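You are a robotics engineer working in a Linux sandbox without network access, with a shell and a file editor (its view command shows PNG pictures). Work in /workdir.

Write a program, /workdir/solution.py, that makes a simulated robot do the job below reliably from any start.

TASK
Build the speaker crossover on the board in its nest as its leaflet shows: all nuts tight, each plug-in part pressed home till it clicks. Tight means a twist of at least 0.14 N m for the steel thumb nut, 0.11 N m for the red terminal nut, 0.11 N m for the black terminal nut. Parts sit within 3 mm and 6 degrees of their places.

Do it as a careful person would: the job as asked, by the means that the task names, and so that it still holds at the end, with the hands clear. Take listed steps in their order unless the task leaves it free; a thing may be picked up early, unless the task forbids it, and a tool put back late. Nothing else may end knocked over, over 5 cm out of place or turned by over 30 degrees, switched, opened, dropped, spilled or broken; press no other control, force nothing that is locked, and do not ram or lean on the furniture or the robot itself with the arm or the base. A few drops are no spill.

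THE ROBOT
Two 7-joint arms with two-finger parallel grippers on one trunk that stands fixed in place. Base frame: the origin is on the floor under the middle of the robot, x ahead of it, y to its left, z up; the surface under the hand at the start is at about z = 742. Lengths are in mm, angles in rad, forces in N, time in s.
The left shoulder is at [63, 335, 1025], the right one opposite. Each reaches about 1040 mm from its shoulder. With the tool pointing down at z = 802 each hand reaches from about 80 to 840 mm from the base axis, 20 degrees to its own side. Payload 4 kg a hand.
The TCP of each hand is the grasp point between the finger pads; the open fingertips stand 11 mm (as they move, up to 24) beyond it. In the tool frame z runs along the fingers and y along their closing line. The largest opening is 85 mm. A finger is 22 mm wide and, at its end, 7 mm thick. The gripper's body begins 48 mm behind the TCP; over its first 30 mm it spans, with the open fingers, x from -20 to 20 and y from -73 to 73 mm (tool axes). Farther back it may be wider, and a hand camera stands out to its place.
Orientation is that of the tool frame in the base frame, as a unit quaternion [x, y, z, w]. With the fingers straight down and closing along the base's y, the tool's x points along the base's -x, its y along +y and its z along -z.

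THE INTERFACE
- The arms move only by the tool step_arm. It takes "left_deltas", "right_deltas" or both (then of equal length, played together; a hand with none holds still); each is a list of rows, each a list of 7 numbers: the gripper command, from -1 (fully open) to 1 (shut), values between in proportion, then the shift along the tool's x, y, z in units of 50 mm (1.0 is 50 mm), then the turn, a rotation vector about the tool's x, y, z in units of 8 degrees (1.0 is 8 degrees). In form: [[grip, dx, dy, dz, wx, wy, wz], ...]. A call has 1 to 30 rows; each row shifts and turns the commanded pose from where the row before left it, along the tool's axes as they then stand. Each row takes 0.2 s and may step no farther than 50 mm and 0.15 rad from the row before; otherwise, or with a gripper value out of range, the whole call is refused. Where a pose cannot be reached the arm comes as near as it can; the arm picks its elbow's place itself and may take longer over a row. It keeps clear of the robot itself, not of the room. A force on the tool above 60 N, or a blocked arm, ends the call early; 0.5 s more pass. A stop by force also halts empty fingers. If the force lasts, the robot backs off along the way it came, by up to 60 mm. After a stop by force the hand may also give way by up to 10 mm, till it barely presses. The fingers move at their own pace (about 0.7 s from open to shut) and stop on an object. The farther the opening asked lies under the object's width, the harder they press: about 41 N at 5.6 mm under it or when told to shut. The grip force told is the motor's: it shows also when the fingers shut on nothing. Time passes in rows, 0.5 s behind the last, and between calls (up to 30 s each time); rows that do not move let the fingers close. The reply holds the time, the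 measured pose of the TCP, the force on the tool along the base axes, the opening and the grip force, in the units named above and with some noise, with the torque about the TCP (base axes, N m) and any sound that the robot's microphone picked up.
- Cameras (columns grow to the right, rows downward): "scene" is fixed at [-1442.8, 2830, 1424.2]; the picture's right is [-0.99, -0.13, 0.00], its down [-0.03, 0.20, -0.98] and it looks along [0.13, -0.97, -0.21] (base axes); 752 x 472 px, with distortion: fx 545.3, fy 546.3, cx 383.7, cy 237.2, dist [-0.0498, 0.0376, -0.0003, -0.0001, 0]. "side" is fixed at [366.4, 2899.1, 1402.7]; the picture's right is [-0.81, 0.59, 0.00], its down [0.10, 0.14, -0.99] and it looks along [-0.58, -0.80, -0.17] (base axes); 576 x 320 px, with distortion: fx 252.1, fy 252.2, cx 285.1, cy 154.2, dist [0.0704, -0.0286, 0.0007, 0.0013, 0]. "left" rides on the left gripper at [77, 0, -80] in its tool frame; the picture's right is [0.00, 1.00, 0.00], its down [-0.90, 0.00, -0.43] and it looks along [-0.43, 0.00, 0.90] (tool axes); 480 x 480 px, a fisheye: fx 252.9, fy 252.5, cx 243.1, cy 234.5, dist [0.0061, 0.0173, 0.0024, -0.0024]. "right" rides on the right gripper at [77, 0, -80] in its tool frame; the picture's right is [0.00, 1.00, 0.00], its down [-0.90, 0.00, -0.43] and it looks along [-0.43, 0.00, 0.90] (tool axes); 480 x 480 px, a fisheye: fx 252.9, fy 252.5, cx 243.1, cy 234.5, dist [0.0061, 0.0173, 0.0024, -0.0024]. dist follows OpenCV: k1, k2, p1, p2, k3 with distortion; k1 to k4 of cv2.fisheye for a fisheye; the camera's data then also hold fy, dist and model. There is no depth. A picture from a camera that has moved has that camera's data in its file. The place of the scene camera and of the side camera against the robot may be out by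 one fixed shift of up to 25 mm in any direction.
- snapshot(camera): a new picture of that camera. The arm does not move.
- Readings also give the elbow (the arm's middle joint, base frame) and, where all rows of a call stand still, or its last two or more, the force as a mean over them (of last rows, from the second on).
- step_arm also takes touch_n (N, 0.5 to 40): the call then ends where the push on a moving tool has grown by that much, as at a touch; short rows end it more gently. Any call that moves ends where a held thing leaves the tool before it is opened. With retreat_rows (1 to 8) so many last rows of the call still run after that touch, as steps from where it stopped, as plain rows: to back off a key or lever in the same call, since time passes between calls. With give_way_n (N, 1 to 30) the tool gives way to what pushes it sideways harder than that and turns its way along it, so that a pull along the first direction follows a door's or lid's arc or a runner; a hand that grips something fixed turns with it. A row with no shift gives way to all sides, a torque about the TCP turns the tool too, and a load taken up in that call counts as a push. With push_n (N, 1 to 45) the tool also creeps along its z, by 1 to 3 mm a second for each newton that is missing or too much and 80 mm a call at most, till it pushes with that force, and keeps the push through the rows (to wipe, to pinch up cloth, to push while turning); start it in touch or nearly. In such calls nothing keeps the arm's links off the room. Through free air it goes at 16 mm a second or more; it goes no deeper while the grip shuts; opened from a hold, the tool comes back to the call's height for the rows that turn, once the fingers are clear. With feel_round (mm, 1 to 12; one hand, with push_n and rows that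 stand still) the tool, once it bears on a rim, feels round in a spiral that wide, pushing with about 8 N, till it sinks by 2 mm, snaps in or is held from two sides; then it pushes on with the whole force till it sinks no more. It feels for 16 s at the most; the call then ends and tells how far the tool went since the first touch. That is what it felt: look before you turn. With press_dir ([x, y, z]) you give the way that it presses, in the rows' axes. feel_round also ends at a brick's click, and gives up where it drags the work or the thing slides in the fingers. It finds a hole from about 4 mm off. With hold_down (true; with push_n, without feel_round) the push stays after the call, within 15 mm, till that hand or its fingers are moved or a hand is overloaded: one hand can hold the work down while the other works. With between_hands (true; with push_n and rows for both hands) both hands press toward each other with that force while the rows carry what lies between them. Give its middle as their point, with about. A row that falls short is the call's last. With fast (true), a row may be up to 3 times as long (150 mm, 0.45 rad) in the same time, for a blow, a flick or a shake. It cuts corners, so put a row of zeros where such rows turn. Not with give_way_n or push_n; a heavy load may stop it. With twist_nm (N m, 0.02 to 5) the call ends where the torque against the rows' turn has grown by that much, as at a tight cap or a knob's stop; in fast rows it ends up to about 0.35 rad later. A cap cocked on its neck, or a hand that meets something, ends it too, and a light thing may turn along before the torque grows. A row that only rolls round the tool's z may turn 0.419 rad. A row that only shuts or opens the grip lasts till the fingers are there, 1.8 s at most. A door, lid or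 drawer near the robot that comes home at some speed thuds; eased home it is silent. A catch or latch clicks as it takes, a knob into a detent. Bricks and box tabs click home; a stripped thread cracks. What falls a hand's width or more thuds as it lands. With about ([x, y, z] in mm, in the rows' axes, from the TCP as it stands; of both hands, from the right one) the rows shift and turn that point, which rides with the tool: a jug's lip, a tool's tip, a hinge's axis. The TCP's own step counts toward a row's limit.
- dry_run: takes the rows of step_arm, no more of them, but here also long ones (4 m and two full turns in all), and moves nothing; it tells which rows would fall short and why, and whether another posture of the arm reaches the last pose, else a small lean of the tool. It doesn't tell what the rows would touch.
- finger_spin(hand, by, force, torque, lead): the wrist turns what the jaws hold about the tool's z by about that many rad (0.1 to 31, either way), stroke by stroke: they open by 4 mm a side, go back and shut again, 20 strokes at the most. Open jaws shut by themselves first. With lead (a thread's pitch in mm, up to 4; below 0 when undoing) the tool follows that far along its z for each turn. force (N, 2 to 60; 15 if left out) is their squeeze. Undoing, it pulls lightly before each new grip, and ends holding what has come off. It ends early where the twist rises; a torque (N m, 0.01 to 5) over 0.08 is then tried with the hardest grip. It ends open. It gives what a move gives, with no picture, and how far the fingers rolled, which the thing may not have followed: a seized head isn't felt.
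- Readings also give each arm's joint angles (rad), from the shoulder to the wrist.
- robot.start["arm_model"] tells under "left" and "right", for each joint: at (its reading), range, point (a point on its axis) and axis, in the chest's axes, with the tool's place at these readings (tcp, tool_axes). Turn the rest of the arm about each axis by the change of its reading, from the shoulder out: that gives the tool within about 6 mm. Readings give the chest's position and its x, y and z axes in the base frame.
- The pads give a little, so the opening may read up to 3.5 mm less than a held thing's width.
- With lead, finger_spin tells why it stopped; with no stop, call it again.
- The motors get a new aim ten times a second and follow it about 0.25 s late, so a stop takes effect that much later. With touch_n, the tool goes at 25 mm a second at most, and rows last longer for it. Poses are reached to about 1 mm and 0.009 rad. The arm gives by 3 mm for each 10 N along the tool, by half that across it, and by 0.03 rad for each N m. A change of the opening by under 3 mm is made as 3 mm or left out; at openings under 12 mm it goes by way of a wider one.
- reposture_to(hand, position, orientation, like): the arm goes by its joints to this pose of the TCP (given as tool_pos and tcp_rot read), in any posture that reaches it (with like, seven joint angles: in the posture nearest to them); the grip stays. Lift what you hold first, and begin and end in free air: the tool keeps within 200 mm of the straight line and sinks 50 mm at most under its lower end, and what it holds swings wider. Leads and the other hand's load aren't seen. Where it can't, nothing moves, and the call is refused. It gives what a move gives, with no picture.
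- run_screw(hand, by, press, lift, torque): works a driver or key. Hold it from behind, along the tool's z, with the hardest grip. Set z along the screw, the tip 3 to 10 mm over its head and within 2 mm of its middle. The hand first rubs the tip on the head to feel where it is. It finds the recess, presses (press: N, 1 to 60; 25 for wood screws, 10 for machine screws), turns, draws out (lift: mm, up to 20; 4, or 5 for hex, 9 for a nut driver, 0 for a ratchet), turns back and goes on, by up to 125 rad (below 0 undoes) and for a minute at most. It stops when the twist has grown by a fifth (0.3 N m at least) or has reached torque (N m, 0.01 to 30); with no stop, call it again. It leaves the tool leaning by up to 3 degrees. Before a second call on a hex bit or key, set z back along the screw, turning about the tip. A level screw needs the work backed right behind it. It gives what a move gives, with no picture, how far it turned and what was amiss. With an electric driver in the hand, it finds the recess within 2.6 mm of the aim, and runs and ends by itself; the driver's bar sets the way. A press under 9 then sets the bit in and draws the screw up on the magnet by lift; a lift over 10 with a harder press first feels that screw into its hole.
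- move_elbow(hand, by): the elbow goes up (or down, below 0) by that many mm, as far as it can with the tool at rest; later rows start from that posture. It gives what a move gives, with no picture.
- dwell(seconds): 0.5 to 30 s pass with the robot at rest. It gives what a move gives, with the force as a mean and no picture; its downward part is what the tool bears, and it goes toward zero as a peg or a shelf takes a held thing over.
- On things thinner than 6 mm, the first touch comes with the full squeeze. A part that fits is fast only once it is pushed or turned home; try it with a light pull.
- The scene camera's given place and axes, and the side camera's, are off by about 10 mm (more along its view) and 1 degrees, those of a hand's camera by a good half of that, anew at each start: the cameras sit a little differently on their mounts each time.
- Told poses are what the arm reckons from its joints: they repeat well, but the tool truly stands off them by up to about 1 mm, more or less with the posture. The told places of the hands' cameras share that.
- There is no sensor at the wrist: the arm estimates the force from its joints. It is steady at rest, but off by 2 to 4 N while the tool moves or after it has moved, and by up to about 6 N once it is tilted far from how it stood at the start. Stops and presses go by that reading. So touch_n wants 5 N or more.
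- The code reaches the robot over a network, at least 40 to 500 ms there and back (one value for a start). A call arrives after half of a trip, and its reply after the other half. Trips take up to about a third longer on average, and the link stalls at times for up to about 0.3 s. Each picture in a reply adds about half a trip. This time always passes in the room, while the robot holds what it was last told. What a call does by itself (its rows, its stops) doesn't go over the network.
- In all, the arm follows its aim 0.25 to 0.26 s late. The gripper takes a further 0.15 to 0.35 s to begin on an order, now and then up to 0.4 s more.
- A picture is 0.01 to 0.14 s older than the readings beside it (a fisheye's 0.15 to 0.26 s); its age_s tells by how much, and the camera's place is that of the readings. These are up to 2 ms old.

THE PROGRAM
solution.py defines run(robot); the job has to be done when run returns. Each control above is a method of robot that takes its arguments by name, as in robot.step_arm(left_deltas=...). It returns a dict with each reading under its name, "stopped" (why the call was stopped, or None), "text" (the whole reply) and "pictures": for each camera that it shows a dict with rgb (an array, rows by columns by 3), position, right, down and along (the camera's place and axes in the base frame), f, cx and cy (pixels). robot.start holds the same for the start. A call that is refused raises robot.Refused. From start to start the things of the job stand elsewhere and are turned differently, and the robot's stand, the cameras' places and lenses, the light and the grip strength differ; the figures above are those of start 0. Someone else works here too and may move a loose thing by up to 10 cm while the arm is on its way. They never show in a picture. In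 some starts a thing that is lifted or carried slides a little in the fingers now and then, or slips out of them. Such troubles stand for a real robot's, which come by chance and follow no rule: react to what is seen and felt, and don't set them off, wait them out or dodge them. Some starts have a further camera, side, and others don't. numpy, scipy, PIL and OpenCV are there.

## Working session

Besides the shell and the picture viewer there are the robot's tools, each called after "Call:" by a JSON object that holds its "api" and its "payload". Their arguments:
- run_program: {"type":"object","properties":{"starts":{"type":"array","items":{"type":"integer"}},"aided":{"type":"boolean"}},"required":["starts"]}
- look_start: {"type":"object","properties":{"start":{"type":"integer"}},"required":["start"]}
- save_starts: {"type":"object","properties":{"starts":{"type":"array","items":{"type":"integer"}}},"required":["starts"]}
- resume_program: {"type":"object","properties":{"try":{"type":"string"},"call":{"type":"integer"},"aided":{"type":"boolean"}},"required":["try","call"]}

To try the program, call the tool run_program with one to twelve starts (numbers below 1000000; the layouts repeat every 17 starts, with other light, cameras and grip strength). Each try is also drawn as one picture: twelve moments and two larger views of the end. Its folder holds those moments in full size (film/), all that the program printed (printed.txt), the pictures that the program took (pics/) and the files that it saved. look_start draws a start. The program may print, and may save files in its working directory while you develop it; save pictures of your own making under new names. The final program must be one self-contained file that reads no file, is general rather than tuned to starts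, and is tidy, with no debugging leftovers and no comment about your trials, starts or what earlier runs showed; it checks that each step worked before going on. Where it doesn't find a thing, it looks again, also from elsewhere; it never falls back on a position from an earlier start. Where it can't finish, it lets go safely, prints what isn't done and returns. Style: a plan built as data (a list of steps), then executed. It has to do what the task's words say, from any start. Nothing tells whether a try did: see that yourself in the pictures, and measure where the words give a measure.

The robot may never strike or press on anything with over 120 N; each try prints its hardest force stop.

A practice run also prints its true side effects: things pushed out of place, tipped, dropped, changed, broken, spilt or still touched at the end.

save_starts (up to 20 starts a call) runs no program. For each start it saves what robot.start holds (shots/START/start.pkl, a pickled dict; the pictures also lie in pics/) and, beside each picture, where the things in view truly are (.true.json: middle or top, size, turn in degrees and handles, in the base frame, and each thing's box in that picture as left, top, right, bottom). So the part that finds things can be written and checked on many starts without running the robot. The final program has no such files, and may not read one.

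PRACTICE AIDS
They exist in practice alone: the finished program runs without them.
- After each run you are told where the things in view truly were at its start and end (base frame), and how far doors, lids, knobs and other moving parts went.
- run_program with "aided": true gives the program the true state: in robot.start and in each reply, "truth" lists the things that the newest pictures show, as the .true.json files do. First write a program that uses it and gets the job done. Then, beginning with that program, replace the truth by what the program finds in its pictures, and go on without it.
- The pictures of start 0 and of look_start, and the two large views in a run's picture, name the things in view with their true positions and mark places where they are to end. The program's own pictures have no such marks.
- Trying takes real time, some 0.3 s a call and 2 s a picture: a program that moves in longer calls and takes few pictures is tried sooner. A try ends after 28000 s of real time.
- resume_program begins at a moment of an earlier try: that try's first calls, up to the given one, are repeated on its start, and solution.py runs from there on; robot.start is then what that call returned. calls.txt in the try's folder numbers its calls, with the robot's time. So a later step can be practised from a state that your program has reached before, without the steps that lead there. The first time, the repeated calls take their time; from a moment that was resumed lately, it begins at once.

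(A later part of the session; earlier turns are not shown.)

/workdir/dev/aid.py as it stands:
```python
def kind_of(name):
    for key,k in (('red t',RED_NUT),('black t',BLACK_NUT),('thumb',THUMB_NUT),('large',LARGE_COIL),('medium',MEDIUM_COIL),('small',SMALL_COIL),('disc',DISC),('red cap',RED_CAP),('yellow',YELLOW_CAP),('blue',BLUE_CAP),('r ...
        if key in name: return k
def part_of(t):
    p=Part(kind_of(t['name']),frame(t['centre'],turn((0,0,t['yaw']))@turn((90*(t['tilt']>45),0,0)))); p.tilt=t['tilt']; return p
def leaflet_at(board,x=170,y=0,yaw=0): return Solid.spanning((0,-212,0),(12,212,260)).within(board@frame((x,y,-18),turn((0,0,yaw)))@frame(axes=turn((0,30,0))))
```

Call:
{"api": "run_program", "payload": {"starts": [594,595,596,597,598,599,600,601,602,603,604,605], "aided": true}}

```text
start 594: the program ran to its end; ended at 3831 s after 1642 calls; force stops 0; side effects: none; picture: runs/018_start594/film.png
truly, at the start (base frame, mm): large copper coil middle [725.0, -362.0, 755.0], turned 62.0 degrees; white clamp disc middle [635.0, -241.0, 746.0], turned -30.0 degrees; medium copper coil middle [377.0, -457.0, 751.0], turned 57.0 degrees; white clamp disc middle [747.0, -134.0, 746.0], turned 115.0 degrees; small copper coil middle [548.0, -241.0, 751.0], turned -68.0 degrees; white clamp disc middle [371.0, -187.0, 744.0], turned -49.0 degrees; red terminal nut middle [521.0, -670.0, 751.0], turned -172.0 degrees; black terminal nut middle [359.0, -693.0, 749.0], turned 13.0 degrees; steel thumb nut middle [666.0, -136.0, 749.0], turned -35.0 degrees; steel thumb nut middle [675.0, -194.0, 749.0], turned 107.0 degrees; steel thumb nut middle [486.0, -213.0, 749.0], turned 51.0 degrees; red capacitor middle [412.0, -604.0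, 751.0], turned 21.0 degrees; yellow capacitor middle [668.0, -669.0, 751.0], turned 71.0 degrees; blue capacitor middle [706.0, -529.0, 749.0], turned -15.0 degrees; blue capacitor middle [484.0, -725.0, 749.0], turned -65.0 degrees; white resistor middle [542.0, -609.0, 748.0], turned 12.0 degrees
truly, at the end (base frame, mm): large copper coil middle [616.0, -350.0, 773.0], turned 67.0 degrees; white clamp disc middle [616.0, -515.0, 782.0], turned 107.0 degrees; medium copper coil middle [617.0, -435.0, 771.0], turned 42.0 degrees; white clamp disc middle [616.0, -350.0, 790.0], turned 116.0 degrees; small copper coil middle [616.0, -515.0, 769.0], turned -71.0 degrees; white clamp disc middle [616.0, -435.0, 786.0], turned -65.0 degrees; red terminal nut middle [506.0, -323.0, 781.0], turned -173.0 degrees; black terminal nut middle [506.0, -363.0, 781.0], turned -48.0 degrees; steel thumb nut middle [616.0, -515.0, 793.0], turned -34.0 degrees; steel thumb nut middle [616.0, -435.0, 797.0], turned 104.0 degrees; steel thumb nut middle [616.0, -350.0, 801.0], turned 50.0 degrees; red capacitor middle [554.0, -343.0, 775.0], turned -90.0 degrees; yellow capacitor middle [554.0, -407.0, 773.0], turned -90.0 degrees; blue capacitor middle [554.0, -469.0, 771.0], turned -90.0 degrees; blue capacitor middle [554.0, -527.0, 771.0], turned -90.0 degrees; white resistor middle [506.0, -433.0, 777.0], turned -90.0 degrees
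failed []

start 595: the program ran to its end; ended at 4501 s after 1654 calls; force stops 0; side effects: none; picture: runs/018_start595/film.png
truly, at the start (base frame, mm): large copper coil middle [528.0, -178.0, 755.0], turned -149.0 degrees; white clamp disc middle [746.0, -265.0, 746.0], turned 53.0 degrees; medium copper coil middle [373.0, -458.0, 751.0], turned -56.0 degrees; white clamp disc middle [589.0, -258.0, 746.0], turned -65.0 degrees; small copper coil middle [718.0, -324.0, 751.0], turned -131.0 degrees; white clamp disc middle [648.0, -134.0, 746.0], turned 146.0 degrees; red terminal nut middle [405.0, -826.0, 749.0], turned -164.0 degrees; black terminal nut middle [438.0, -474.0, 749.0], turned 111.0 degrees; steel thumb nut middle [707.0, -484.0, 749.0], turned -105.0 degrees; steel thumb nut middle [338.0, -203.0, 747.0], turned 85.0 degrees; steel thumb nut middle [644.0, -211.0, 749.0], turned -107.0 degrees; red capacitor middle [492.0, -769.0, 753.0], turned 136.0 degrees; yellow capacitor middle [370.0, -763.0, 749.0], turned -121.0 degrees; blue capacitor middle [713.0, -568.0, 749.0], turned 95.0 degrees; blue capacitor middle [641.0, -690.0, 749.0], turned -133.0 degrees; white resistor middle [425.0, -293.0, 746.0], turned -168.0 degrees
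truly, at the end (base frame, mm): large copper coil middle [616.0, -349.0, 773.0], turned -152.0 degrees; white clamp disc middle [616.0, -514.0, 782.0], turned 57.0 degrees; medium copper coil middle [616.0, -434.0, 771.0], turned -61.0 degrees; white clamp disc middle [616.0, -434.0, 786.0], turned -23.0 degrees; small copper coil middle [615.0, -515.0, 769.0], turned -153.0 degrees; white clamp disc middle [616.0, -350.0, 790.0], turned -162.0 degrees; red terminal nut middle [506.0, -323.0, 781.0], turned 170.0 degrees; black terminal nut middle [506.0, -363.0, 781.0], turned 103.0 degrees; steel thumb nut middle [616.0, -350.0, 801.0], turned -118.0 degrees; steel thumb nut middle [616.0, -515.0, 793.0], turned 70.0 degrees; steel thumb nut middle [616.0, -435.0, 797.0], turned -114.0 degrees; red capacitor middle [554.0, -343.0, 775.0], turned -90.0 degrees; yellow capacitor middle [554.0, -407.0, 773.0], turned -90.0 degrees; blue capacitor middle [554.0, -527.0, 771.0], turned -90.0 degrees; blue capacitor middle [554.0, -469.0, 771.0], turned -90.0 degrees; white resistor middle [425.0, -293.0, 746.0], turned -168.0 degrees
FAILED 17 the pink fuse is out of reach
failed [17]

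start 596: the program ran to its end; ended at 4061 s after 1797 calls; force stops 1, the hardest at 60 N; side effects: none; picture: runs/018_start596/film.png
truly, at the start (base frame, mm): large copper coil middle [396.0, -102.0, 753.0], turned -78.0 degrees; white clamp disc middle [367.0, -310.0, 744.0], turned -42.0 degrees; medium copper coil middle [580.0, -198.0, 753.0], turned -134.0 degrees; white clamp disc middle [657.0, -252.0, 746.0], turned 169.0 degrees; small copper coil middle [716.0, -482.0, 751.0], turned 150.0 degrees; white clamp disc middle [646.0, -105.0, 746.0], turned -46.0 degrees; red terminal nut middle [305.0, -762.0, 749.0], turned -160.0 degrees; black terminal nut middle [704.0, -613.0, 751.0], turned 0.0 degrees; steel thumb nut middle [715.0, -109.0, 749.0], turned 140.0 degrees; steel thumb nut middle [776.0, -100.0, 749.0], turned 159.0 degrees; steel thumb nut middle [524.0, -105.0, 749.0], turned -140.0 degrees; red capacitor middle [437.0, -379.0, 752.0], turned 91.0 degrees; yellow capacitor middle [499.0, -730.0, 751.0], turned -75.0 degrees; blue capacitor middle [538.0, -631.0, 749.0], turned 99.0 degrees; blue capacitor middle [633.0, -647.0, 749.0], turned 41.0 degrees; white resistor middle [434.0, -671.0, 746.0], turned 13.0 degrees
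truly, at the end (base frame, mm): large copper coil middle [616.0, -350.0, 773.0], turned -82.0 degrees; white clamp disc middle [615.0, -351.0, 790.0], turned 155.0 degrees; medium copper coil middle [616.0, -436.0, 771.0], turned -130.0 degrees; white clamp disc middle [615.0, -435.0, 786.0], turned 174.0 degrees; small copper coil middle [616.0, -515.0, 769.0], turned 146.0 degrees; white clamp disc middle [616.0, -515.0, 782.0], turned -41.0 degrees; red terminal nut middle [506.0, -324.0, 781.0], turned -160.0 degrees; black terminal nut middle [506.0, -364.0, 781.0], turned 56.0 degrees; steel thumb nut middle [616.0, -351.0, 801.0], turned 141.0 degrees; steel thumb nut middle [616.0, -516.0, 793.0], turned 155.0 degrees; steel thumb nut middle [616.0, -436.0, 797.0], turned -147.0 degrees; red capacitor middle [554.0, -344.0, 775.0], turned -90.0 degrees; yellow capacitor middle [554.0, -408.0, 773.0], turned -90.0 degrees; blue capacitor middle [554.0, -528.0, 771.0], turned -90.0 degrees; blue capacitor middle [554.0, -470.0, 771.0], turned -90.0 degrees; white resistor middle [506.0, -434.0, 777.0], turned -90.0 degrees
failed []

start 597: the program ran to its end; ended at 4299 s after 1844 calls; force stops 0; side effects: none; picture: runs/018_start597/film.png
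truly, at the start (base frame, mm): large copper coil middle [720.0, -294.0, 755.0], turned 162.0 degrees; white clamp disc middle [478.0, -171.0, 746.0], turned -52.0 degrees; medium copper coil middle [544.0, -103.0, 753.0], turned -99.0 degrees; white clamp disc middle [666.0, -198.0, 746.0], turned 173.0 degrees; small copper coil middle [436.0, -470.0, 750.0], turned 140.0 degrees; white clamp disc middle [664.0, -91.0, 746.0], turned 86.0 degrees; red terminal nut middle [734.0, -624.0, 751.0], turned 11.0 degrees; black terminal nut middle [360.0, -455.0, 749.0], turned -14.0 degrees; steel thumb nut middle [367.0, -323.0, 747.0], turned -125.0 degrees; steel thumb nut middle [380.0, -212.0, 747.0], turned -1.0 degrees; steel thumb nut middle [622.0, -208.0, 749.0], turned 170.0 degrees; red capacitor middle [656.0, -780.0, 753.0], turned 82.0 degrees; yellow capacitor middle [542.0, -621.0, 751.0], turned -69.0 degrees; blue capacitor middle [602.0, -674.0, 749.0], turned -161.0 degrees; blue capacitor middle [352.0, -568.0, 747.0], turned -30.0 degrees; white resistor middle [496.0, -748.0, 748.0], turned -119.0 degrees
truly, at the end (base frame, mm): large copper coil middle [616.0, -349.0, 773.0], turned 157.0 degrees; white clamp disc middle [616.0, -434.0, 786.0], turned -47.0 degrees; medium copper coil middle [617.0, -435.0, 771.0], turned -104.0 degrees; white clamp disc middle [615.0, -515.0, 782.0], turned 138.0 degrees; small copper coil middle [616.0, -515.0, 769.0], turned 143.0 degrees; white clamp disc middle [617.0, -350.0, 790.0], turned 80.0 degrees; red terminal nut middle [507.0, -323.0, 781.0], turned -86.0 degrees; black terminal nut middle [506.0, -363.0, 781.0], turned -6.0 degrees; steel thumb nut middle [616.0, -515.0, 793.0], turned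 -124.0 degrees; steel thumb nut middle [616.0, -350.0, 801.0], turned -19.0 degrees; steel thumb nut middle [616.0, -435.0, 797.0], turned 154.0 degrees; red capacitor middle [554.0, -343.0, 775.0], turned -90.0 degrees; yellow capacitor middle [554.0, -407.0, 773.0], turned -90.0 degrees; blue capacitor middle [554.0, -469.0, 771.0], turned -90.0 degrees; blue capacitor middle [554.0, -527.0, 771.0], turned -90.0 degrees; white resistor middle [506.0, -433.0, 777.0], turned -90.0 degrees
failed []

start 598: the program ran to its end; ended at 1786 s after 803 calls; force stops 0; side effects: none; picture: runs/018_start598/film.png
truly, at the start (base frame, mm): large copper coil middle [706.0, -148.0, 755.0], turned 158.0 degrees; white clamp disc middle [332.0, -120.0, 744.0], turned -88.0 degrees; medium copper coil middle [343.0, -441.0, 751.0], turned -162.0 degrees; white clamp disc middle [730.0, -333.0, 746.0], turned 15.0 degrees; small copper coil middle [416.0, -415.0, 749.0], turned 41.0 degrees; white clamp disc middle [496.0, -179.0, 746.0], turned 156.0 degrees; red terminal nut middle [457.0, -815.0, 749.0], turned -170.0 degrees; black terminal nut middle [537.0, -789.0, 751.0], turned -135.0 degrees; steel thumb nut middle [695.0, -257.0, 749.0], turned 140.0 degrees; steel thumb nut middle [729.0, -401.0, 749.0], turned 172.0 degrees; steel thumb nut middle [748.0, -462.0, 749.0], turned 160.0 degrees; red capacitor middle [360.0, -575.0, 751.0], turned -5.0 degrees; yellow capacitor middle [715.0, -695.0, 751.0], turned -53.0 degrees; blue capacitor middle [630.0, -831.0, 747.0], turned 77.0 degrees; blue capacitor middle [659.0, -619.0, 749.0], turned -47.0 degrees; white resistor middle [596.0, -681.0, 748.0], turned 1.0 degrees
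truly, at the end (base frame, mm): large copper coil middle [706.0, -148.0, 755.0], turned 158.0 degrees; white clamp disc middle [332.0, -120.0, 744.0], turned -88.0 degrees; medium copper coil middle [343.0, -441.0, 751.0], turned -162.0 degrees; white clamp disc middle [730.0, -333.0, 746.0], turned 15.0 degrees; small copper coil middle [416.0, -415.0, 749.0], turned 41.0 degrees; white clamp disc middle [496.0, -179.0, 746.0], turned 156.0 degrees; red terminal nut middle [457.0, -815.0, 749.0], turned -170.0 degrees; black terminal nut middle [368.0, -690.0, 750.0], turned -131.0 degrees; steel thumb nut middle [695.0, -257.0, 749.0], turned 140.0 degrees; steel thumb nut middle [729.0, -401.0, 749.0], turned 172.0 degrees; steel thumb nut middle [748.0, -462.0, 749.0], turned 160.0 degrees; red capacitor middle [360.0, -575.0, 751.0], turned -5.0 degrees; yellow capacitor middle [715.0, -695.0, 751.0], turned -53.0 degrees; blue capacitor middle [630.0, -831.0, 747.0], turned 77.0 degrees; blue capacitor middle [659.0, -619.0, 749.0], turned -47.0 degrees; white resistor middle [596.0, -681.0, 748.0], turned 1.0 degrees
FAILED 0 the black terminal nut slipped out
failed [0]

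start 599: the program ran to its end; ended at 3850 s after 1598 calls; force stops 0; side effects: none; picture: runs/018_start599/film.png
truly, at the start (base frame, mm): large copper coil middle [400.0, -441.0, 753.0], turned -126.0 degrees; white clamp disc middle [738.0, -142.0, 746.0], turned -66.0 degrees; medium copper coil middle [267.0, -155.0, 751.0], turned 5.0 degrees; white clamp disc middle [382.0, -127.0, 744.0], turned -32.0 degrees; small copper coil middle [536.0, -208.0, 751.0], turned -27.0 degrees; white clamp disc middle [798.0, -160.0, 746.0], turned -177.0 degrees; red terminal nut middle [409.0, -236.0, 749.0], turned 107.0 degrees; black terminal nut middle [432.0, -516.0, 749.0], turned -35.0 degrees; steel thumb nut middle [710.0, -325.0, 749.0], turned 168.0 degrees; steel thumb nut middle [842.0, -171.0, 749.0], turned -122.0 degrees; steel thumb nut middle [596.0, -259.0, 749.0], turned -88.0 degrees; red capacitor middle [568.0, -602.0, 753.0], turned -176.0 degrees; yellow capacitor middle [320.0, -772.0, 749.0], turned -105.0 degrees; blue capacitor middle [611.0, -653.0, 749.0], turned -7.0 degrees; blue capacitor middle [711.0, -590.0, 749.0], turned -39.0 degrees; white resistor middle [472.0, -814.0, 746.0], turned 95.0 degrees
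truly, at the end (base frame, mm): large copper coil middle [617.0, -349.0, 773.0], turned -121.0 degrees; white clamp disc middle [617.0, -349.0, 790.0], turned -61.0 degrees; medium copper coil middle [617.0, -435.0, 771.0], turned 2.0 degrees; white clamp disc middle [616.0, -514.0, 782.0], turned -35.0 degrees; small copper coil middle [616.0, -514.0, 769.0], turned -27.0 degrees; white clamp disc middle [616.0, -435.0, 786.0], turned -172.0 degrees; red terminal nut middle [506.0, -323.0, 781.0], turned 106.0 degrees; black terminal nut middle [506.0, -363.0, 781.0], turned -30.0 degrees; steel thumb nut middle [616.0, -515.0, 793.0], turned 157.0 degrees; steel thumb nut middle [616.0, -350.0, 801.0], turned -127.0 degrees; steel thumb nut middle [616.0, -435.0, 797.0], turned -104.0 degrees; red capacitor middle [554.0, -343.0, 775.0], turned -90.0 degrees; yellow capacitor middle [554.0, -407.0, 773.0], turned -90.0 degrees; blue capacitor middle [554.0, -469.0, 771.0], turned -90.0 degrees; blue capacitor middle [554.0, -527.0, 771.0], turned -90.0 degrees; white resistor middle [506.0, -400.0, 777.0], turned -90.0 degrees
failed []

start 600: the program ran to its end; ended at 3399 s after 1441 calls; force stops 0; side effects: none; picture: runs/018_start600/film.png
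truly, at the start (base frame, mm): large copper coil middle [298.0, -371.0, 753.0], turned -97.0 degrees; white clamp disc middle [863.0, -238.0, 746.0], turned -36.0 degrees; medium copper coil middle [421.0, -456.0, 751.0], turned 38.0 degrees; white clamp disc middle [741.0, -315.0, 746.0], turned 106.0 degrees; white clamp disc middle [591.0, -168.0, 746.0], turned -158.0 degrees; red terminal nut middle [436.0, -710.0, 749.0], turned -108.0 degrees; black terminal nut middle [513.0, -814.0, 751.0], turned -87.0 degrees; steel thumb nut middle [426.0, -223.0, 747.0], turned -123.0 degrees; steel thumb nut middle [681.0, -266.0, 749.0], turned -153.0 degrees; steel thumb nut middle [779.0, -224.0, 749.0], turned 14.0 degrees; red capacitor middle [350.0, -471.0, 751.0], turned 95.0 degrees; yellow capacitor middle [356.0, -641.0, 749.0], turned 22.0 degrees; blue capacitor middle [708.0, -538.0, 749.0], turned 127.0 degrees; blue capacitor middle [589.0, -809.0, 749.0], turned 134.0 degrees; white resistor middle [597.0, -706.0, 748.0], turned -52.0 degrees; white resistor middle [284.0, -793.0, 746.0], turned 112.0 degrees
truly, at the end (base frame, mm): large copper coil middle [617.0, -400.0, 773.0], turned -92.0 degrees; white clamp disc middle [617.0, -564.0, 782.0], turned -36.0 degrees; medium copper coil middle [616.0, -484.0, 771.0], turned 33.0 degrees; white clamp disc middle [617.0, -399.0, 790.0], turned 115.0 degrees; small copper coil middle [617.0, -564.0, 769.0], turned 139.0 degrees; white clamp disc middle [616.0, -484.0, 786.0], turned -164.0 degrees; red terminal nut middle [506.0, -373.0, 781.0], turned -101.0 degrees; black terminal nut middle [506.0, -413.0, 781.0], turned -86.0 degrees; steel thumb nut middle [616.0, -485.0, 797.0], turned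 -121.0 degrees; steel thumb nut middle [617.0, -565.0, 793.0], turned -164.0 degrees; steel thumb nut middle [616.0, -400.0, 801.0], turned 0.0 degrees; red capacitor middle [554.0, -393.0, 775.0], turned -90.0 degrees; yellow capacitor middle [554.0, -457.0, 773.0], turned -90.0 degrees; blue capacitor middle [554.0, -519.0, 771.0], turned -90.0 degrees; blue capacitor middle [555.0, -577.0, 771.0], turned -90.0 degrees; white resistor middle [506.0, -483.0, 777.0], turned -90.0 degrees
failed []

start 601: the program ran to its end; ended at 3704 s after 1542 calls; force stops 0; side effects: none; picture: runs/018_start601/film.png
truly, at the start (base frame, mm): large copper coil middle [342.0, -279.0, 753.0], turned 133.0 degrees; white clamp disc middle [551.0, -248.0, 746.0], turned 37.0 degrees; medium copper coil middle [374.0, -450.0, 751.0], turned 134.0 degrees; white clamp disc middle [709.0, -424.0, 746.0], turned -144.0 degrees; small copper coil middle [451.0, -265.0, 751.0], turned 121.0 degrees; white clamp disc middle [608.0, -244.0, 746.0], turned 155.0 degrees; red terminal nut middle [717.0, -513.0, 751.0], turned 148.0 degrees; black terminal nut middle [537.0, -622.0, 751.0], turned -73.0 degrees; steel thumb nut middle [653.0, -147.0, 749.0], turned 152.0 degrees; steel thumb nut middle [815.0, -164.0, 749.0], turned 174.0 degrees; steel thumb nut middle [489.0, -205.0, 749.0], turned 26.0 degrees; red capacitor middle [563.0, -844.0, 751.0], turned -128.0 degrees; yellow capacitor middle [396.0, -526.0, 749.0], turned -154.0 degrees; blue capacitor middle [327.0, -548.0, 747.0], turned 82.0 degrees; blue capacitor middle [387.0, -632.0, 747.0], turned 130.0 degrees; white resistor middle [646.0, -632.0, 748.0], turned 69.0 degrees
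truly, at the end (base frame, mm): large copper coil middle [615.0, -351.0, 773.0], turned 127.0 degrees; white clamp disc middle [616.0, -516.0, 782.0], turned 42.0 degrees; medium copper coil middle [616.0, -436.0, 771.0], turned 130.0 degrees; white clamp disc middle [615.0, -351.0, 790.0], turned -178.0 degrees; small copper coil middle [616.0, -516.0, 769.0], turned 118.0 degrees; white clamp disc middle [615.0, -436.0, 786.0], turned 150.0 degrees; red terminal nut middle [505.0, -324.0, 781.0], turned -166.0 degrees; black terminal nut middle [505.0, -364.0, 781.0], turned -68.0 degrees; steel thumb nut middle [616.0, -436.0, 797.0], turned 145.0 degrees; steel thumb nut middle [615.0, -351.0, 801.0], turned 167.0 degrees; steel thumb nut middle [616.0, -516.0, 793.0], turned 17.0 degrees; red capacitor middle [553.0, -344.0, 775.0], turned -90.0 degrees; yellow capacitor middle [554.0, -408.0, 773.0], turned -90.0 degrees; blue capacitor middle [554.0, -528.0, 771.0], turned -90.0 degrees; blue capacitor middle [554.0, -470.0, 771.0], turned -90.0 degrees; white resistor middle [506.0, -434.0, 778.0], turned -91.0 degrees
failed []

start 602: the program ran to its end; ended at 3890 s after 1772 calls; force stops 0; side effects: none; picture: runs/018_start602/film.png
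truly, at the start (base frame, mm): large copper coil middle [415.0, -440.0, 753.0], turned 167.0 degrees; white clamp disc middle [466.0, -195.0, 744.0], turned -93.0 degrees; medium copper coil middle [602.0, -265.0, 753.0], turned 35.0 degrees; white clamp disc middle [408.0, -278.0, 744.0], turned -27.0 degrees; small copper coil middle [700.0, -254.0, 751.0], turned 128.0 degrees; white clamp disc middle [773.0, -444.0, 746.0], turned -27.0 degrees; red terminal nut middle [543.0, -843.0, 751.0], turned 36.0 degrees; black terminal nut middle [814.0, -742.0, 751.0], turned -1.0 degrees; steel thumb nut middle [792.0, -335.0, 749.0], turned 117.0 degrees; steel thumb nut middle [745.0, -158.0, 749.0], turned 24.0 degrees; steel thumb nut middle [521.0, -287.0, 749.0], turned 114.0 degrees; red capacitor middle [651.0, -858.0, 752.0], turned 165.0 degrees; yellow capacitor middle [437.0, -726.0, 749.0], turned 147.0 degrees; blue capacitor middle [518.0, -737.0, 749.0], turned 34.0 degrees; blue capacitor middle [519.0, -674.0, 749.0], turned -100.0 degrees; white resistor middle [375.0, -560.0, 746.0], turned 9.0 degrees
truly, at the end (base frame, mm): large copper coil middle [666.0, -401.0, 773.0], turned 172.0 degrees; white clamp disc middle [666.0, -566.0, 782.0], turned -90.0 degrees; medium copper coil middle [667.0, -486.0, 771.0], turned 32.0 degrees; white clamp disc middle [667.0, -401.0, 790.0], turned -31.0 degrees; small copper coil middle [666.0, -566.0, 769.0], turned 125.0 degrees; white clamp disc middle [667.0, -486.0, 786.0], turned -27.0 degrees; red terminal nut middle [557.0, -374.0, 781.0], turned 74.0 degrees; black terminal nut middle [557.0, -414.0, 781.0], turned 19.0 degrees; steel thumb nut middle [667.0, -566.0, 793.0], turned 108.0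 degrees; steel thumb nut middle [667.0, -486.0, 797.0], turned 9.0 degrees; steel thumb nut middle [667.0, -401.0, 801.0], turned 108.0 degrees; red capacitor middle [605.0, -394.0, 775.0], turned -90.0 degrees; yellow capacitor middle [605.0, -458.0, 773.0], turned -90.0 degrees; blue capacitor middle [605.0, -520.0, 771.0], turned -90.0 degrees; blue capacitor middle [605.0, -578.0, 771.0], turned -90.0 degrees; white resistor middle [557.0, -451.0, 777.0], turned -90.0 degrees
failed []

start 603: the program ran to its end; ended at 3119 s after 1443 calls; force stops 0; side effects: none; picture: runs/018_start603/film.png
truly, at the start (base frame, mm): large copper coil middle [383.0, -298.0, 753.0], turned 70.0 degrees; white clamp disc middle [476.0, -267.0, 746.0], turned -111.0 degrees; medium copper coil middle [820.0, -192.0, 753.0], turned 152.0 degrees; white clamp disc middle [673.0, -233.0, 746.0], turned 15.0 degrees; small copper coil middle [712.0, -365.0, 751.0], turned -88.0 degrees; white clamp disc middle [693.0, -123.0, 746.0], turned -173.0 degrees; red terminal nut middle [422.0, -453.0, 749.0], turned 67.0 degrees; black terminal nut middle [489.0, -705.0, 751.0], turned 78.0 degrees; steel thumb nut middle [360.0, -102.0, 747.0], turned 124.0 degrees; steel thumb nut middle [438.0, -131.0, 747.0], turned 124.0 degrees; steel thumb nut middle [533.0, -230.0, 749.0], turned 106.0 degrees; red capacitor middle [733.0, -604.0, 753.0], turned -30.0 degrees; yellow capacitor middle [719.0, -665.0, 751.0], turned -36.0 degrees; blue capacitor middle [584.0, -732.0, 749.0], turned -41.0 degrees; blue capacitor middle [662.0, -770.0, 749.0], turned 163.0 degrees; white resistor middle [400.0, -709.0, 746.0], turned 37.0 degrees
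truly, at the end (base frame, mm): large copper coil middle [616.0, -350.0, 773.0], turned 77.0 degrees; white clamp disc middle [616.0, -515.0, 782.0], turned -111.0 degrees; medium copper coil middle [617.0, -435.0, 771.0], turned 148.0 degrees; white clamp disc middle [616.0, -436.0, 786.0], turned 10.0 degrees; small copper coil middle [617.0, -515.0, 769.0], turned -84.0 degrees; white clamp disc middle [616.0, -349.0, 790.0], turned -165.0 degrees; red terminal nut middle [507.0, -323.0, 781.0], turned 67.0 degrees; black terminal nut middle [507.0, -363.0, 781.0], turned 83.0 degrees; steel thumb nut middle [617.0, -515.0, 793.0], turned 111.0 degrees; steel thumb nut middle [617.0, -435.0, 797.0], turned 109.0 degrees; steel thumb nut middle [617.0, -350.0, 801.0], turned 106.0 degrees; red capacitor middle [555.0, -343.0, 775.0], turned -90.0 degrees; yellow capacitor middle [555.0, -407.0, 773.0], turned -90.0 degrees; blue capacitor middle [555.0, -527.0, 771.0], turned -90.0 degrees; blue capacitor middle [555.0, -469.0, 771.0], turned -90.0 degrees; white resistor middle [507.0, -400.0, 777.0], turned -90.0 degrees
failed []

start 604: the program ran to its end; ended at 3685 s after 1653 calls; force stops 0; side effects: none; picture: runs/018_start604/film.png
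truly, at the start (base frame, mm): large copper coil middle [704.0, -188.0, 755.0], turned -104.0 degrees; white clamp disc middle [541.0, -141.0, 746.0], turned -83.0 degrees; medium copper coil middle [368.0, -473.0, 751.0], turned -134.0 degrees; white clamp disc middle [343.0, -108.0, 744.0], turned 27.0 degrees; small copper coil middle [723.0, -523.0, 751.0], turned -87.0 degrees; white clamp disc middle [391.0, -166.0, 744.0], turned -145.0 degrees; red terminal nut middle [397.0, -237.0, 749.0], turned -112.0 degrees; black terminal nut middle [733.0, -580.0, 751.0], turned 136.0 degrees; steel thumb nut middle [838.0, -158.0, 749.0], turned 71.0 degrees; steel thumb nut middle [459.0, -244.0, 749.0], turned 155.0 degrees; steel thumb nut middle [777.0, -182.0, 749.0], turned 37.0 degrees; red capacitor middle [388.0, -645.0, 751.0], turned 110.0 degrees; yellow capacitor middle [690.0, -765.0, 751.0], turned 34.0 degrees; blue capacitor middle [631.0, -708.0, 749.0], turned -27.0 degrees; blue capacitor middle [620.0, -758.0, 749.0], turned 8.0 degrees; white resistor middle [727.0, -639.0, 748.0], turned 45.0 degrees
truly, at the end (base frame, mm): large copper coil middle [617.0, -350.0, 773.0], turned -101.0 degrees; white clamp disc middle [617.0, -516.0, 782.0], turned -78.0 degrees; medium copper coil middle [617.0, -436.0, 771.0], turned -130.0 degrees; white clamp disc middle [617.0, -351.0, 790.0], turned 32.0 degrees; small copper coil middle [617.0, -516.0, 769.0], turned -91.0 degrees; white clamp disc middle [617.0, -435.0, 786.0], turned 31.0 degrees; red terminal nut middle [507.0, -324.0, 781.0], turned -112.0 degrees; black terminal nut middle [507.0, -364.0, 781.0], turned 142.0 degrees; steel thumb nut middle [617.0, -351.0, 801.0], turned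 61.0 degrees; steel thumb nut middle [617.0, -436.0, 797.0], turned 146.0 degrees; steel thumb nut middle [617.0, -516.0, 793.0], turned 32.0 degrees; red capacitor middle [555.0, -344.0, 775.0], turned -90.0 degrees; yellow capacitor middle [555.0, -408.0, 773.0], turned -90.0 degrees; blue capacitor middle [555.0, -470.0, 771.0], turned -90.0 degrees; blue capacitor middle [555.0, -528.0, 771.0], turned -90.0 degrees; white resistor middle [507.0, -401.0, 777.0], turned -90.0 degrees
failed []

start 605: the program ran to its end; ended at 3910 s after 1615 calls; force stops 0; side effects: none; picture: runs/018_start605/film.png
truly, at the start (base frame, mm): large copper coil middle [726.0, -423.0, 755.0], turned 36.0 degrees; white clamp disc middle [429.0, -393.0, 744.0], turned 43.0 degrees; medium copper coil middle [680.0, -164.0, 753.0], turned -36.0 degrees; white clamp disc middle [374.0, -326.0, 744.0], turned 82.0 degrees; small copper coil middle [546.0, -114.0, 751.0], turned -1.0 degrees; white clamp disc middle [687.0, -89.0, 746.0], turned -104.0 degrees; red terminal nut middle [729.0, -767.0, 751.0], turned -39.0 degrees; black terminal nut middle [744.0, -581.0, 751.0], turned 37.0 degrees; steel thumb nut middle [518.0, -253.0, 749.0], turned -111.0 degrees; steel thumb nut middle [344.0, -444.0, 747.0], turned -65.0 degrees; red capacitor middle [563.0, -667.0, 753.0], turned -57.0 degrees; yellow capacitor middle [683.0, -849.0, 749.0], turned -176.0 degrees; blue capacitor middle [395.0, -521.0, 747.0], turned -71.0 degrees; blue capacitor middle [457.0, -801.0, 749.0], turned 168.0 degrees; white resistor middle [529.0, -732.0, 748.0], turned -137.0 degrees; white resistor middle [382.0, -611.0, 746.0], turned 101.0 degrees
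truly, at the end (base frame, mm): large copper coil middle [617.0, -350.0, 773.0], turned 41.0 degrees; white clamp disc middle [577.0, -483.0, 767.0], turned 49.0 degrees; medium copper coil middle [616.0, -435.0, 771.0], turned -31.0 degrees; white clamp disc middle [616.0, -350.0, 790.0], turned 86.0 degrees; small copper coil middle [616.0, -515.0, 769.0], turned 9.0 degrees; white clamp disc middle [615.0, -435.0, 786.0], turned -109.0 degrees; red terminal nut middle [506.0, -323.0, 781.0], turned -33.0 degrees; black terminal nut middle [506.0, -363.0, 781.0], turned 42.0 degrees; steel thumb nut middle [518.0, -253.0, 749.0], turned -111.0 degrees; steel thumb nut middle [749.0, -326.0, 749.0], turned 156.0 degrees; steel thumb nut middle [344.0, -444.0, 747.0], turned -65.0 degrees; red capacitor middle [563.0, -667.0, 753.0], turned -57.0 degrees; yellow capacitor middle [683.0, -849.0, 749.0], turned -176.0 degrees; blue capacitor middle [395.0, -521.0, 747.0], turned -71.0 degrees; blue capacitor middle [457.0, -801.0, 749.0], turned 168.0 degrees; white resistor middle [529.0, -732.0, 748.0], turned -137.0 degrees
FAILED 7 the clamp disc is not to be found
failed [7]
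```

```bash
cd /workdir; cp tmp/solution_017.py solution.py; cat dev/events.sh dev/show.sh; grep -c DROP runs/018_*/trace.txt | tr '\n' ' '; echo; grep -n 'DROP\|TROUBLE\|lost\|inspected\|FAILED\|move <' runs/018_start598/trace.txt | cut -c1-210
```

```text
#!/bin/bash
for d in /workdir/runs/$1_start*; do echo "== ${d##*start}"; grep -E "DROP|TROUBLE|MISSED|lost|refused|leant|crack|high way|inspected|AT HOME|FAILED|STEP" $d/trace.txt | python3 -c "
import sys,re
out=[];cur=''
for l in sys.stdin:
    l=l.strip()
    if l.startswith('STEP'):
        if cur and '|' in cur: out.append(cur)
        cur=l[5:]
    elif l.startswith('inspected'): cur+='|i'+re.search(r'> ([-\d.]+) ',l).group(1)
    elif l.startswith('DROP'): cur+='|D'+l.split()[1][0]
    elif l.startswith('TROUBLE'): cur+='|T:'+' '.join(l.split('(')[0].split()[-2:])
    else: cur+='|'+l[:7]
if '|' in cur: out.append(cur)
for o in out:
    o=re.sub(r'\|(D.\|)?T:slipped out\|i(0\.[5-9]|1\.)\d*(\|AT HOME)?','',o)
    if '|' in o: print('  ',o[:200])
"; done
#!/bin/bash
# show.sh RUN from to [cols]: compact trace by line numbers
sed -n "$2,$3p" /workdir/runs/$1/trace.txt | grep -v "snapshot$" | grep -v "step_arm {'n': 2} " | sed "s/step_arm //; s/reposture_to {}/REPOST/; s/stopped in row/row/; s/ (right hand)//; s/the force on the tool changed by as much as was asked.*now l\?/TOUCH/; s/too=//; s/con=/F/; s/'//g; s/, /,/g; s/; the commanded.*//; s/{hardest press.*//" | cut -c1-${4:-175}
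runs/018_start594/trace.txt:7 runs/018_start595/trace.txt:7 runs/018_start596/trace.txt:8 runs/018_start597/trace.txt:8 runs/018_start598/trace.txt:6 runs/018_start599/trace.txt:5 runs/018_start600/trace.txt:4 runs/018_start601/trace.txt:5 runs/018_start602/trace.txt:10 runs/018_start603/trace.txt:4 runs/018_start604/trace.txt:7 runs/018_start605/trace.txt:2 
77:   move <black terminal nut [ 536.5 -789.   751. ] top=[0. 0. 1.] x=4 [1.4  0.55 0.87 0.63]> 20 [-0.77  1.01  0.    0.8   0.    1.33  0.75] None
95:   DROP carry black terminal nut [ 521.02 -575.35  794.53]
98:   TROUBLE the black terminal nut slipped out
130:   inspected black terminal nut [ 543.24 -659.63  752.08] <black terminal nut [ 543.4 -659.5  752.3] top=[1.   0.05 0.01] x=93 []> 0.85 [0.75 0.86 0.  ] ERR [-0.6  0.5  0.3] tilt 90
131:   move <black terminal nut [ 543.4 -659.5  752.1] top=[1.   0.05 0.  ] x=93 []> 18 [-0.6   0.81  0.    1.23  0.    1.1   2.23] [-0.78  0.62  0.    1.62  0.    0.9   2.41]
155:   move <black terminal nut [ 408.7 -674.5  750.1] top=[ 1.    0.05 -0.01] x=14 []> 20 [-0.54  1.04  0.    0.96  0.36  1.7   0.54] [-1.02  0.75  0.45  2.14 -1.59  1.19  2.76]
161:   lost
194:   inspected black terminal nut [ 408.71 -670.5   751.14] <black terminal nut [ 408.  -670.7  750.3] top=[ 1.    0.03 -0.  ] x=92 []> 0.84 [0.74 0.81 0.  ] ERR [-1.   0.3  0.3] tilt 90
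195:   move <black terminal nut [ 408.  -670.7  750.1] top=[ 1.    0.03 -0.  ] x=92 []> 20 [-0.55  1.05  0.    0.96  0.34  1.71  0.52] [-1.01  0.74  0.45  2.16 -1.61  1.17  2.76]
230:   move <black terminal nut [ 408.7 -675.5  749.1] top=[-0.  0.  1.] x=-166 []> 20 [-0.78  0.62  0.    1.62  0.    0.91  0.76] None
248:   DROP carry black terminal nut [ 456.46 -519.85  793.83]
251:   TROUBLE the black terminal nut slipped out
284:   inspected black terminal nut [ 454.42 -545.08  751.36] <black terminal nut [ 454.9 -543.6  752.5] top=[-0.09 -1.   -0.02] x=-5 []> 0.81 [0.71 0.89 0.  ] ERR [-1.1  0.4  0.5] tilt 90
285:   move <black terminal nut [ 454.9 -543.6  752.5] top=[-0.09 -1.   -0.02] x=-5 []> 18 [-0.5   0.54  0.    1.77  0.    0.83  0.41] [-0.81  0.59  0.    1.67  0.    0.88  1.42]
311:   move <black terminal nut [ 386.7 -677.   750.1] top=[ 0.58 -0.81  0.  ] x=126 []> 20 [-0.85  1.04  0.    0.91 -0.05  1.75 -0.09] [-0.87  1.07  0.9   1.79 -1.44  1.84  2.84]
317:   lost
350:   inspected black terminal nut [ 386.72 -677.01  751.14] <black terminal nut [ 386.4 -676.8  750.2] top=[ 0.57 -0.82  0.01] x=35 []> 0.85 [0.75 0.8  0.  ] ERR [-0.6  0.2  0.2] tilt 90
351:   move <black terminal nut [ 386.4 -676.8  750.1] top=[ 0.57 -0.82  0.  ] x=35 []> 20 [-0.86  1.04  0.    0.91 -0.06  1.75 -0.1 ] [-0.87  1.07  0.9   1.81 -1.44  1.84  2.84]
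389:   move <black terminal nut [ 388.8 -675.2  749.1] top=[-0.  0.  1.] x=-167 []> 20 [-0.81  0.59  0.    1.67  0.    0.88  0.78] None
409:   DROP carry black terminal nut [ 471.59 -451.51  798.63]
412:   TROUBLE the black terminal nut slipped out
446:   inspected black terminal nut [ 410.19 -452.79  749.05] <black terminal nut [ 410.7 -452.6  749. ] top=[ 0.03  0.01 -1.  ] x=33 []> 0.73 [0.63 0.81 0.  ]
447:   move <black terminal nut [ 410.7 -452.6  749.1] top=[ 0.  0. -1.] x=33 []> 20 [-0.66  0.79  0.    1.56 -0.36  1.38 -0.42] [-0.7   0.84  0.9   2.38 -1.85  1.45  2.77]
474:   move <black terminal nut [ 388.8 -675.   750.1] top=[ 0.98 -0.22  0.  ] x=167 []> 20 [-0.64  1.07  0.    0.9   0.26  1.79  0.39] [-0.69  0.84  0.9   2.38 -1.87  1.45  2.77]
480:   lost
513:   inspected black terminal nut [ 388.78 -675.    751.14] <black terminal nut [ 388.7 -674.9  750.2] top=[ 0.97 -0.24  0.01] x=76 []> 0.89 [0.79 0.8  0.  ] ERR [-0.3  0.1  0.2] tilt 90
514:   move <black terminal nut [ 388.7 -674.9  750.1] top=[ 0.97 -0.24  0.  ] x=76 []> 20 [-0.64  1.08  0.    0.89  0.25  1.79  0.38] [-0.69  0.84  0.9   2.39 -1.89  1.45  2.77]
537:   TROUBLE the black terminal nut slipped out
570:   inspected black terminal nut [ 416.53 -497.54  749.03] <black terminal nut [ 416.4 -497.8  748.9] top=[ 0.02 -0.02 -1.  ] x=55 []> 0.74 [0.64 0.79 0.  ] ERR [-0.6  0.2 -0.1] tilt 180
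571:   move <black terminal nut [ 416.4 -497.8  749.1] top=[ 0. -0. -1.] x=55 []> 20 [0.09 0.46 0.   2.35 1.39 0.65 0.54] [-0.47  1.15  0.    0.91  0.51  1.84 -2.56]
603:   move <black terminal nut [ 388.2 -674.2  750.1] top=[-0.99 -0.17  0.  ] x=10 []> 20 [-0.94  0.63  0.45  2.01 -1.24  1.   -0.7 ] [-0.47  1.15  0.    0.92  0.51  1.83 -2.56]
609:   lost
642:   inspected black terminal nut [ 388.16 -674.22  751.14] <black terminal nut [ 388.3 -674.8  749.9] top=[-0.99 -0.16 -0.01] x=-81 []> 0.85 [0.75 0.79 0.  ] ERR [-0.7  0.2 -0.1] tilt 90
643:   move <black terminal nut [ 388.3 -674.8  750.1] top=[-0.99 -0.16 -0.  ] x=-81 []> 20 [-0.94  0.62  0.45  2.02 -1.25  0.99 -0.7 ] [-0.48  1.16  0.    0.91  0.51  1.84 -2.57]
676:   move <black terminal nut [ 388.2 -673.5  749.1] top=[0. 0. 1.] x=22 []> 20 [-0.81  0.59  0.    1.68  0.    0.88  0.75] None
695:   DROP carry black terminal nut [ 455.06 -496.34  795.63]
698:   TROUBLE the black terminal nut slipped out
731:   inspected black terminal nut [ 454.5  -495.83  750.41] <black terminal nut [ 454.5 -495.7  751.1] top=[-0. -0.  1.] x=118 []> 0.87 [0.77 0.92 0.  ] ERR [-0.5  0.3  0.1] tilt 0
732:   move <black terminal nut [ 454.5 -495.7  751.1] top=[-0. -0.  1.] x=118 []> 20 [-0.4   0.5   0.    1.84  0.    0.8  -2.17] [-0.81  0.59  0.    1.67  0.    0.88 -1.77]
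759:   move <black terminal nut [ 389.1 -675.1  749.1] top=[-0. -0.  1.] x=18 []> 20 [-0.81  0.59  0.    1.67  0.    0.88  0.86] None
778:   DROP carry black terminal nut [ 455.09 -496.96  795.63]
781:   TROUBLE the black terminal nut slipped out
814:   inspected black terminal nut [ 457.08 -446.1   749.68] <black terminal nut [ 457.4 -448.1  752.3] top=[ 0.01  1.   -0.  ] x=179 []> 0.78 [0.68 0.92 0.  ] ERR [-0.6 -0.1  0.3] tilt 90
815:   move <black terminal nut [ 457.4 -448.1  752.3] top=[ 0.01  1.   -0.  ] x=179 []> 18 [-0.29  0.48  0.    1.89  0.    0.78 -2.86] [-0.81  0.59  0.    1.67  0.    0.88 -2.34]
830:   DROP carry black terminal nut [ 458.65 -447.16  784.49]
833:   TROUBLE the black terminal nut slipped out
866:   inspected black terminal nut [ 458.7  -446.8   751.14] <black terminal nut [ 458.8 -447.3  752.1] top=[ 0.01  1.   -0.01] x=179 []> 0.76 [0.66 0.92 0.  ] ERR [-0.2  0.7  0.1] tilt 90
867:   move <black terminal nut [ 458.8 -447.3  752.1] top=[ 0.01  1.   -0.01] x=179 []> 18 [-0.29  0.48  0.    1.88  0.    0.78 -2.86] [-0.81  0.59  0.    1.67  0.    0.88 -2.34]
895:   move <black terminal nut [ 387.6 -674.3  750.1] top=[ 0.01  1.   -0.  ] x=89 []> 20 [-0.4   0.54  0.    2.13  1.32  0.63  0.78] [-0.48  1.15  0.    0.91  0.51  1.84 -2.57]
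901:   lost
934:   inspected black terminal nut [ 387.57 -674.33  751.14] <black terminal nut [ 386.9 -674.8  750.3] top=[0.03 1.   0.01] x=178 []> 0.88 [0.78 0.83 0.  ] ERR [-1.1  0.2  0.3] tilt 90
935:   move <black terminal nut [ 386.9 -674.8  750.1] top=[0.03 1.   0.  ] x=179 []> 20 [-0.4   0.55  0.    2.13  1.31  0.64  0.78] [-0.48  1.16  0.    0.9   0.5   1.85 -2.57]
953:   TROUBLE the black terminal nut slipped out
954:   FAILED 0 the black terminal nut slipped out
```

```bash
cd /workdir && grep -n 'DROP\|TROUBLE\|lost\|inspected\|FAILED\|STEP\|search' runs/018_start605/trace.txt | tail -22 | cut -c1-230; echo; grep -n 'DROP\|TROUBLE\|lost\|inspected\|FAILED\|STEP\|search\|move <' runs/018_start595/trace.txt | tail -22 | cut -c1-230; echo;  grep -n -i 'force' runs/018_start596/trace.txt | cut -c1-250 | head
```

```text
1570:   inspected clamp disc [714.15 -78.   751.27] <clamp disc [703.4 -66.6 750.9] top=[-0.21 -0.35  0.91] x=-61 []> 0.19 [0.09 0.82 0.  ] ERR [ 87.4 283.4 -39.1] tilt 0
1599:   search clamp disc 0 [506.15 -77.99 751.27] [0.27 0.27 0.26 0.26] [-375 -463  400  420]
1617:   inspected clamp disc [506.15 -77.99 751.27] <clamp disc [518.4 -68.3 753.1] top=[-0.14 -0.87  0.47] x=-10 []> 0.14 [0.14 0.62 1.89] ERR [-97.6 281.7 -36.9] tilt 0
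1618:   search clamp disc 0 [538.15 -77.99 751.27] [0.27 0.27 0.26 0.26] [-375 -463  400  420]
1635:   inspected clamp disc [538.15 -77.99 751.27] <clamp disc [548.7 -67.9 749.7] top=[-0.   -0.83  0.56] x=-0 []> 0.14 [0.28 0.83 4.87] ERR [-67.3 282.1 -40.3] tilt 0
1636:   search clamp disc 0 [726.15 -78.01 751.27] [0.27 0.27 0.26 0.26] [-375 -463  400  420]
1653:   inspected clamp disc [726.15 -78.01 751.27] <clamp disc [714.  -69.5 753.6] top=[ 0.06 -0.67  0.74] x=14 []> 0.21 [0.11 0.67 0.  ] ERR [ 98.  280.5 -36.4] tilt 0
1654:   TROUBLE the clamp disc is not to be found
1697:   search clamp disc 0 [486.15 -77.99 751.27] [0.27 0.26 0.26 0.24] [-375 -463  400  420]
1715:   inspected clamp disc [486.15 -77.99 751.27] <clamp disc [473.9 -67.7 747.7] top=[ 0.24 -0.37  0.9 ] x=2 []> 0.14 [0.19 0.71 3.13] ERR [-142.1  282.3  -42.3] tilt 0
1716:   search clamp disc 0 [466.15 -77.99 751.27] [0.27 0.26 0.26 0.24] [-375 -463  400  420]
1733:   inspected clamp disc [466.15 -77.99 751.27] <clamp disc [459.4 -66.1 747.8] top=[-0.78 -0.01  0.63] x=-86 []> 0.17 [0.32 0.79 4.95] ERR [-156.6  283.9  -42.2] tilt 0
1734:   search clamp disc 0 [726.15 -78.01 751.27] [0.27 0.26 0.26 0.24] [-375 -463  400  420]
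1751:   inspected clamp disc [726.15 -78.01 751.27] <clamp disc [722.2 -69.  753.1] top=[ 0.   -0.92  0.38] x=0 []> 0.2 [0.2 0.8 2. ] ERR [106.2 281.  -36.9] tilt 0
1780:   search clamp disc 0 [538.15 -77.99 751.27] [0.3  0.29 0.28 0.28] [-375 -463  400  420]
1798:   inspected clamp disc [538.15 -77.99 751.27] <clamp disc [541.6 -64.9 744.9] top=[-0.06  0.2   0.98] x=-142 []> 0.08 [0.13 0.83 3.01] ERR [-74.4 285.1 -45.1] tilt 0
1799:   search clamp disc 0 [506.15 -77.99 751.27] [0.3  0.29 0.28 0.28] [-375 -463  400  420]
1816:   inspected clamp disc [506.15 -77.99 751.27] <clamp disc [516.3 -67.  754.8] top=[-0.17 -0.82  0.54] x=-11 []> 0.21 [0.11 0.62 0.  ] ERR [-99.7 283.  -35.2] tilt 0
1817:   search clamp disc 0 [602.15 -78.   751.27] [0.3  0.29 0.28 0.28] [-375 -463  400  420]
1834:   inspected clamp disc [602.15 -78.   751.27] <clamp disc [615.8 -65.9 743.6] top=[-0.07  0.18  0.98] x=-109 []> 0.04 [0.15 0.86 4.2 ] ERR [ -0.2 284.1 -46.4] tilt 0
1835:   TROUBLE the clamp disc is not to be found
1836:   FAILED 7 the clamp disc is not to be found

1861:   move <green LOW plug [ 409.6 -653.1  747.8] top=[-0.92 -0.4   0.  ] x=114 []> 24 [-0.89  0.68  0.45  1.89 -1.12  1.11 -0.68] [-0.36  1.08  0.    1.09  0.58  1.69 -2.53]
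1894:   move <green LOW plug [ 408.9 -653.7  749.9] top=[ 0. -0.  1.] x=113 []> 16 [-0.75  0.59  0.    1.67  0.    0.88 -0.41] None
1911:   DROP carry green LOW plug [ 456.37 -578.64  816.25]
1914:   TROUBLE the green LOW plug slipped out
1929:   search green LOW plug 1 [ 450.86 -578.89  751.45] [0.54] [-272.62 -304.64   47.38   15.36]
1947:   inspected green LOW plug [ 450.86 -578.89  751.45] <green LOW plug [ 450.7 -578.9  752. ] top=[-0.01  0.01  1.  ] x=-176 []> 0.96 [0.86 0.9  0.  ]
1948:   move <green LOW plug [ 450.7 -578.9  752. ] top=[-0.01  0.01  1.  ] x=-176 []> 16 [-0.57  0.57  0.    1.72  0.    0.85  0.65] [-0.74  0.6   0.    1.66  0.01  0.89  0.81]
1972:   move <green LOW plug [ 410.1 -654.   749.9] top=[0. 0. 1.] x=-175 []> 16 [-0.75  0.59  0.    1.67  0.    0.88  0.84] None
2011:   STEP 17 pink fuse
2013:   move <pink fuse [ 690.8 -854.   744.9] top=[-0.35 -0.94 -0.  ] x=-20 [1.49 0.69 0.85 0.91]> 27.48 [-0.6   1.12  0.    0.68  0.31  0.93  2.47] [-0.71  0.53  0.45  2.04 -1.18  0.68 -1.18]
2027:   lost
2042:   search pink fuse 1 [ 694.52 -882.15  744.73] [0.91] [ -39.28 -463.    280.72 -259.9 ]
2060:   inspected pink fuse [ 694.52 -882.15  744.73] <pink fuse [ 694.6 -882.5  744. ] top=[-0.59 -0.8  -0.  ] x=-36 []> 0.67 [ 0.79 -0.56  0.02]
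2061:   TROUBLE the pink fuse is out of reach
2063:   TROUBLE the pink fuse is out of reach
2064:   TROUBLE the pink fuse is out of reach
2065:   TROUBLE the pink fuse is out of reach
2066:   TROUBLE the pink fuse is out of reach
2067:   TROUBLE the pink fuse is out of reach
2068:   TROUBLE the pink fuse is out of reach
2069:   TROUBLE the pink fuse is out of reach
2070:   FAILED 17 the pink fuse is out of reach

100:#74 t161.1 step_arm {'n': 7, 'touch_n': 6} too=[330.8, -670.3, 769.0] con=[-0.1, 0.0, 0.2] wid=19.6 gri=46.5 stopped in row 7 (right hand): the force on the tool changed by as much as was asked; the commanded pose now l 
189:#150 t290.1 step_arm {'n': 4, 'touch_n': 6} too=[382.5, -575.4, 769.0] con=[-1.5, 0.4, -0.2] wid=19.6 gri=47.0 stopped in row 4 (right hand): the force on the tool changed by as much as was asked; the commanded pose now l 
274:#222 t416.5 step_arm {'n': 7, 'touch_n': 6} too=[389.8, -574.9, 767.1] con=[-1.0, 0.0, 1.6] wid=19.6 gri=46.9 stopped in row 7 (right hand): the force on the tool changed by as much as was asked; the commanded pose now l 
302:#245 t452.5 step_arm {'n': 7, 'touch_n': 6} too=[375.7, -582.7, 768.6] con=[-1.3, 2.1, -0.9] wid=19.6 gri=47.0 stopped in row 7 (right hand): the force on the tool changed by as much as was asked; the commanded pose now l 
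441:#363 t687.9 step_arm {'n': 8, 'touch_n': 6} too=[401.1, -575.8, 767.4] con=[0.2, 0.7, 1.7] wid=17.9 gri=46.6 stopped in row 8 (right hand): the force on the tool changed by as much as was asked; the commanded pose now l 
510:#422 t813.4 step_arm {'n': 8, 'touch_n': 6} too=[394.1, -592.5, 766.3] con=[-2.5, -0.2, 2.2] wid=19.6 gri=46.7 stopped in row 8 (right hand): the force on the tool changed by as much as was asked; the commanded pose now l 
547:#451 t851.5 step_arm {'n': 10, 'touch_n': 6} too=[505.9, -362.7, 812.9] con=[-0.1, 0.3, 2.5] wid=19.6 gri=46.8 stopped in row 4 (right hand): the force on the tool changed by as much as was asked; the commanded pose now l 
548:#452 t853.1 step_arm {'n': 10, 'touch_n': 6} too=[505.9, -362.7, 812.8] con=[0.1, 0.3, 2.3] wid=19.6 gri=46.8 stopped in row 5 (right hand): the force on the tool changed by as much as was asked; the commanded pose now l 
552:#455 t918.5 finger_spin {'by': 16, 'force': 20, 'torque': 0.18, 'lead': 1.0} too=[505.6, -363.1, 812.0] con=[-0.7, -0.2, 0.3] wid=29.7 gri=0.0  {'fingers rolled': 16.005, 'strokes': 6}
556:#458 t992.6 finger_spin {'by': 16, 'force': 20, 'torque': 0.18, 'lead': 1.0} too=[505.7, -363.5, 807.7] con=[-0.3, 0.0, -0.6] wid=29.7 gri=0.0  {'fingers rolled': 16.005, 'strokes': 6}
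```

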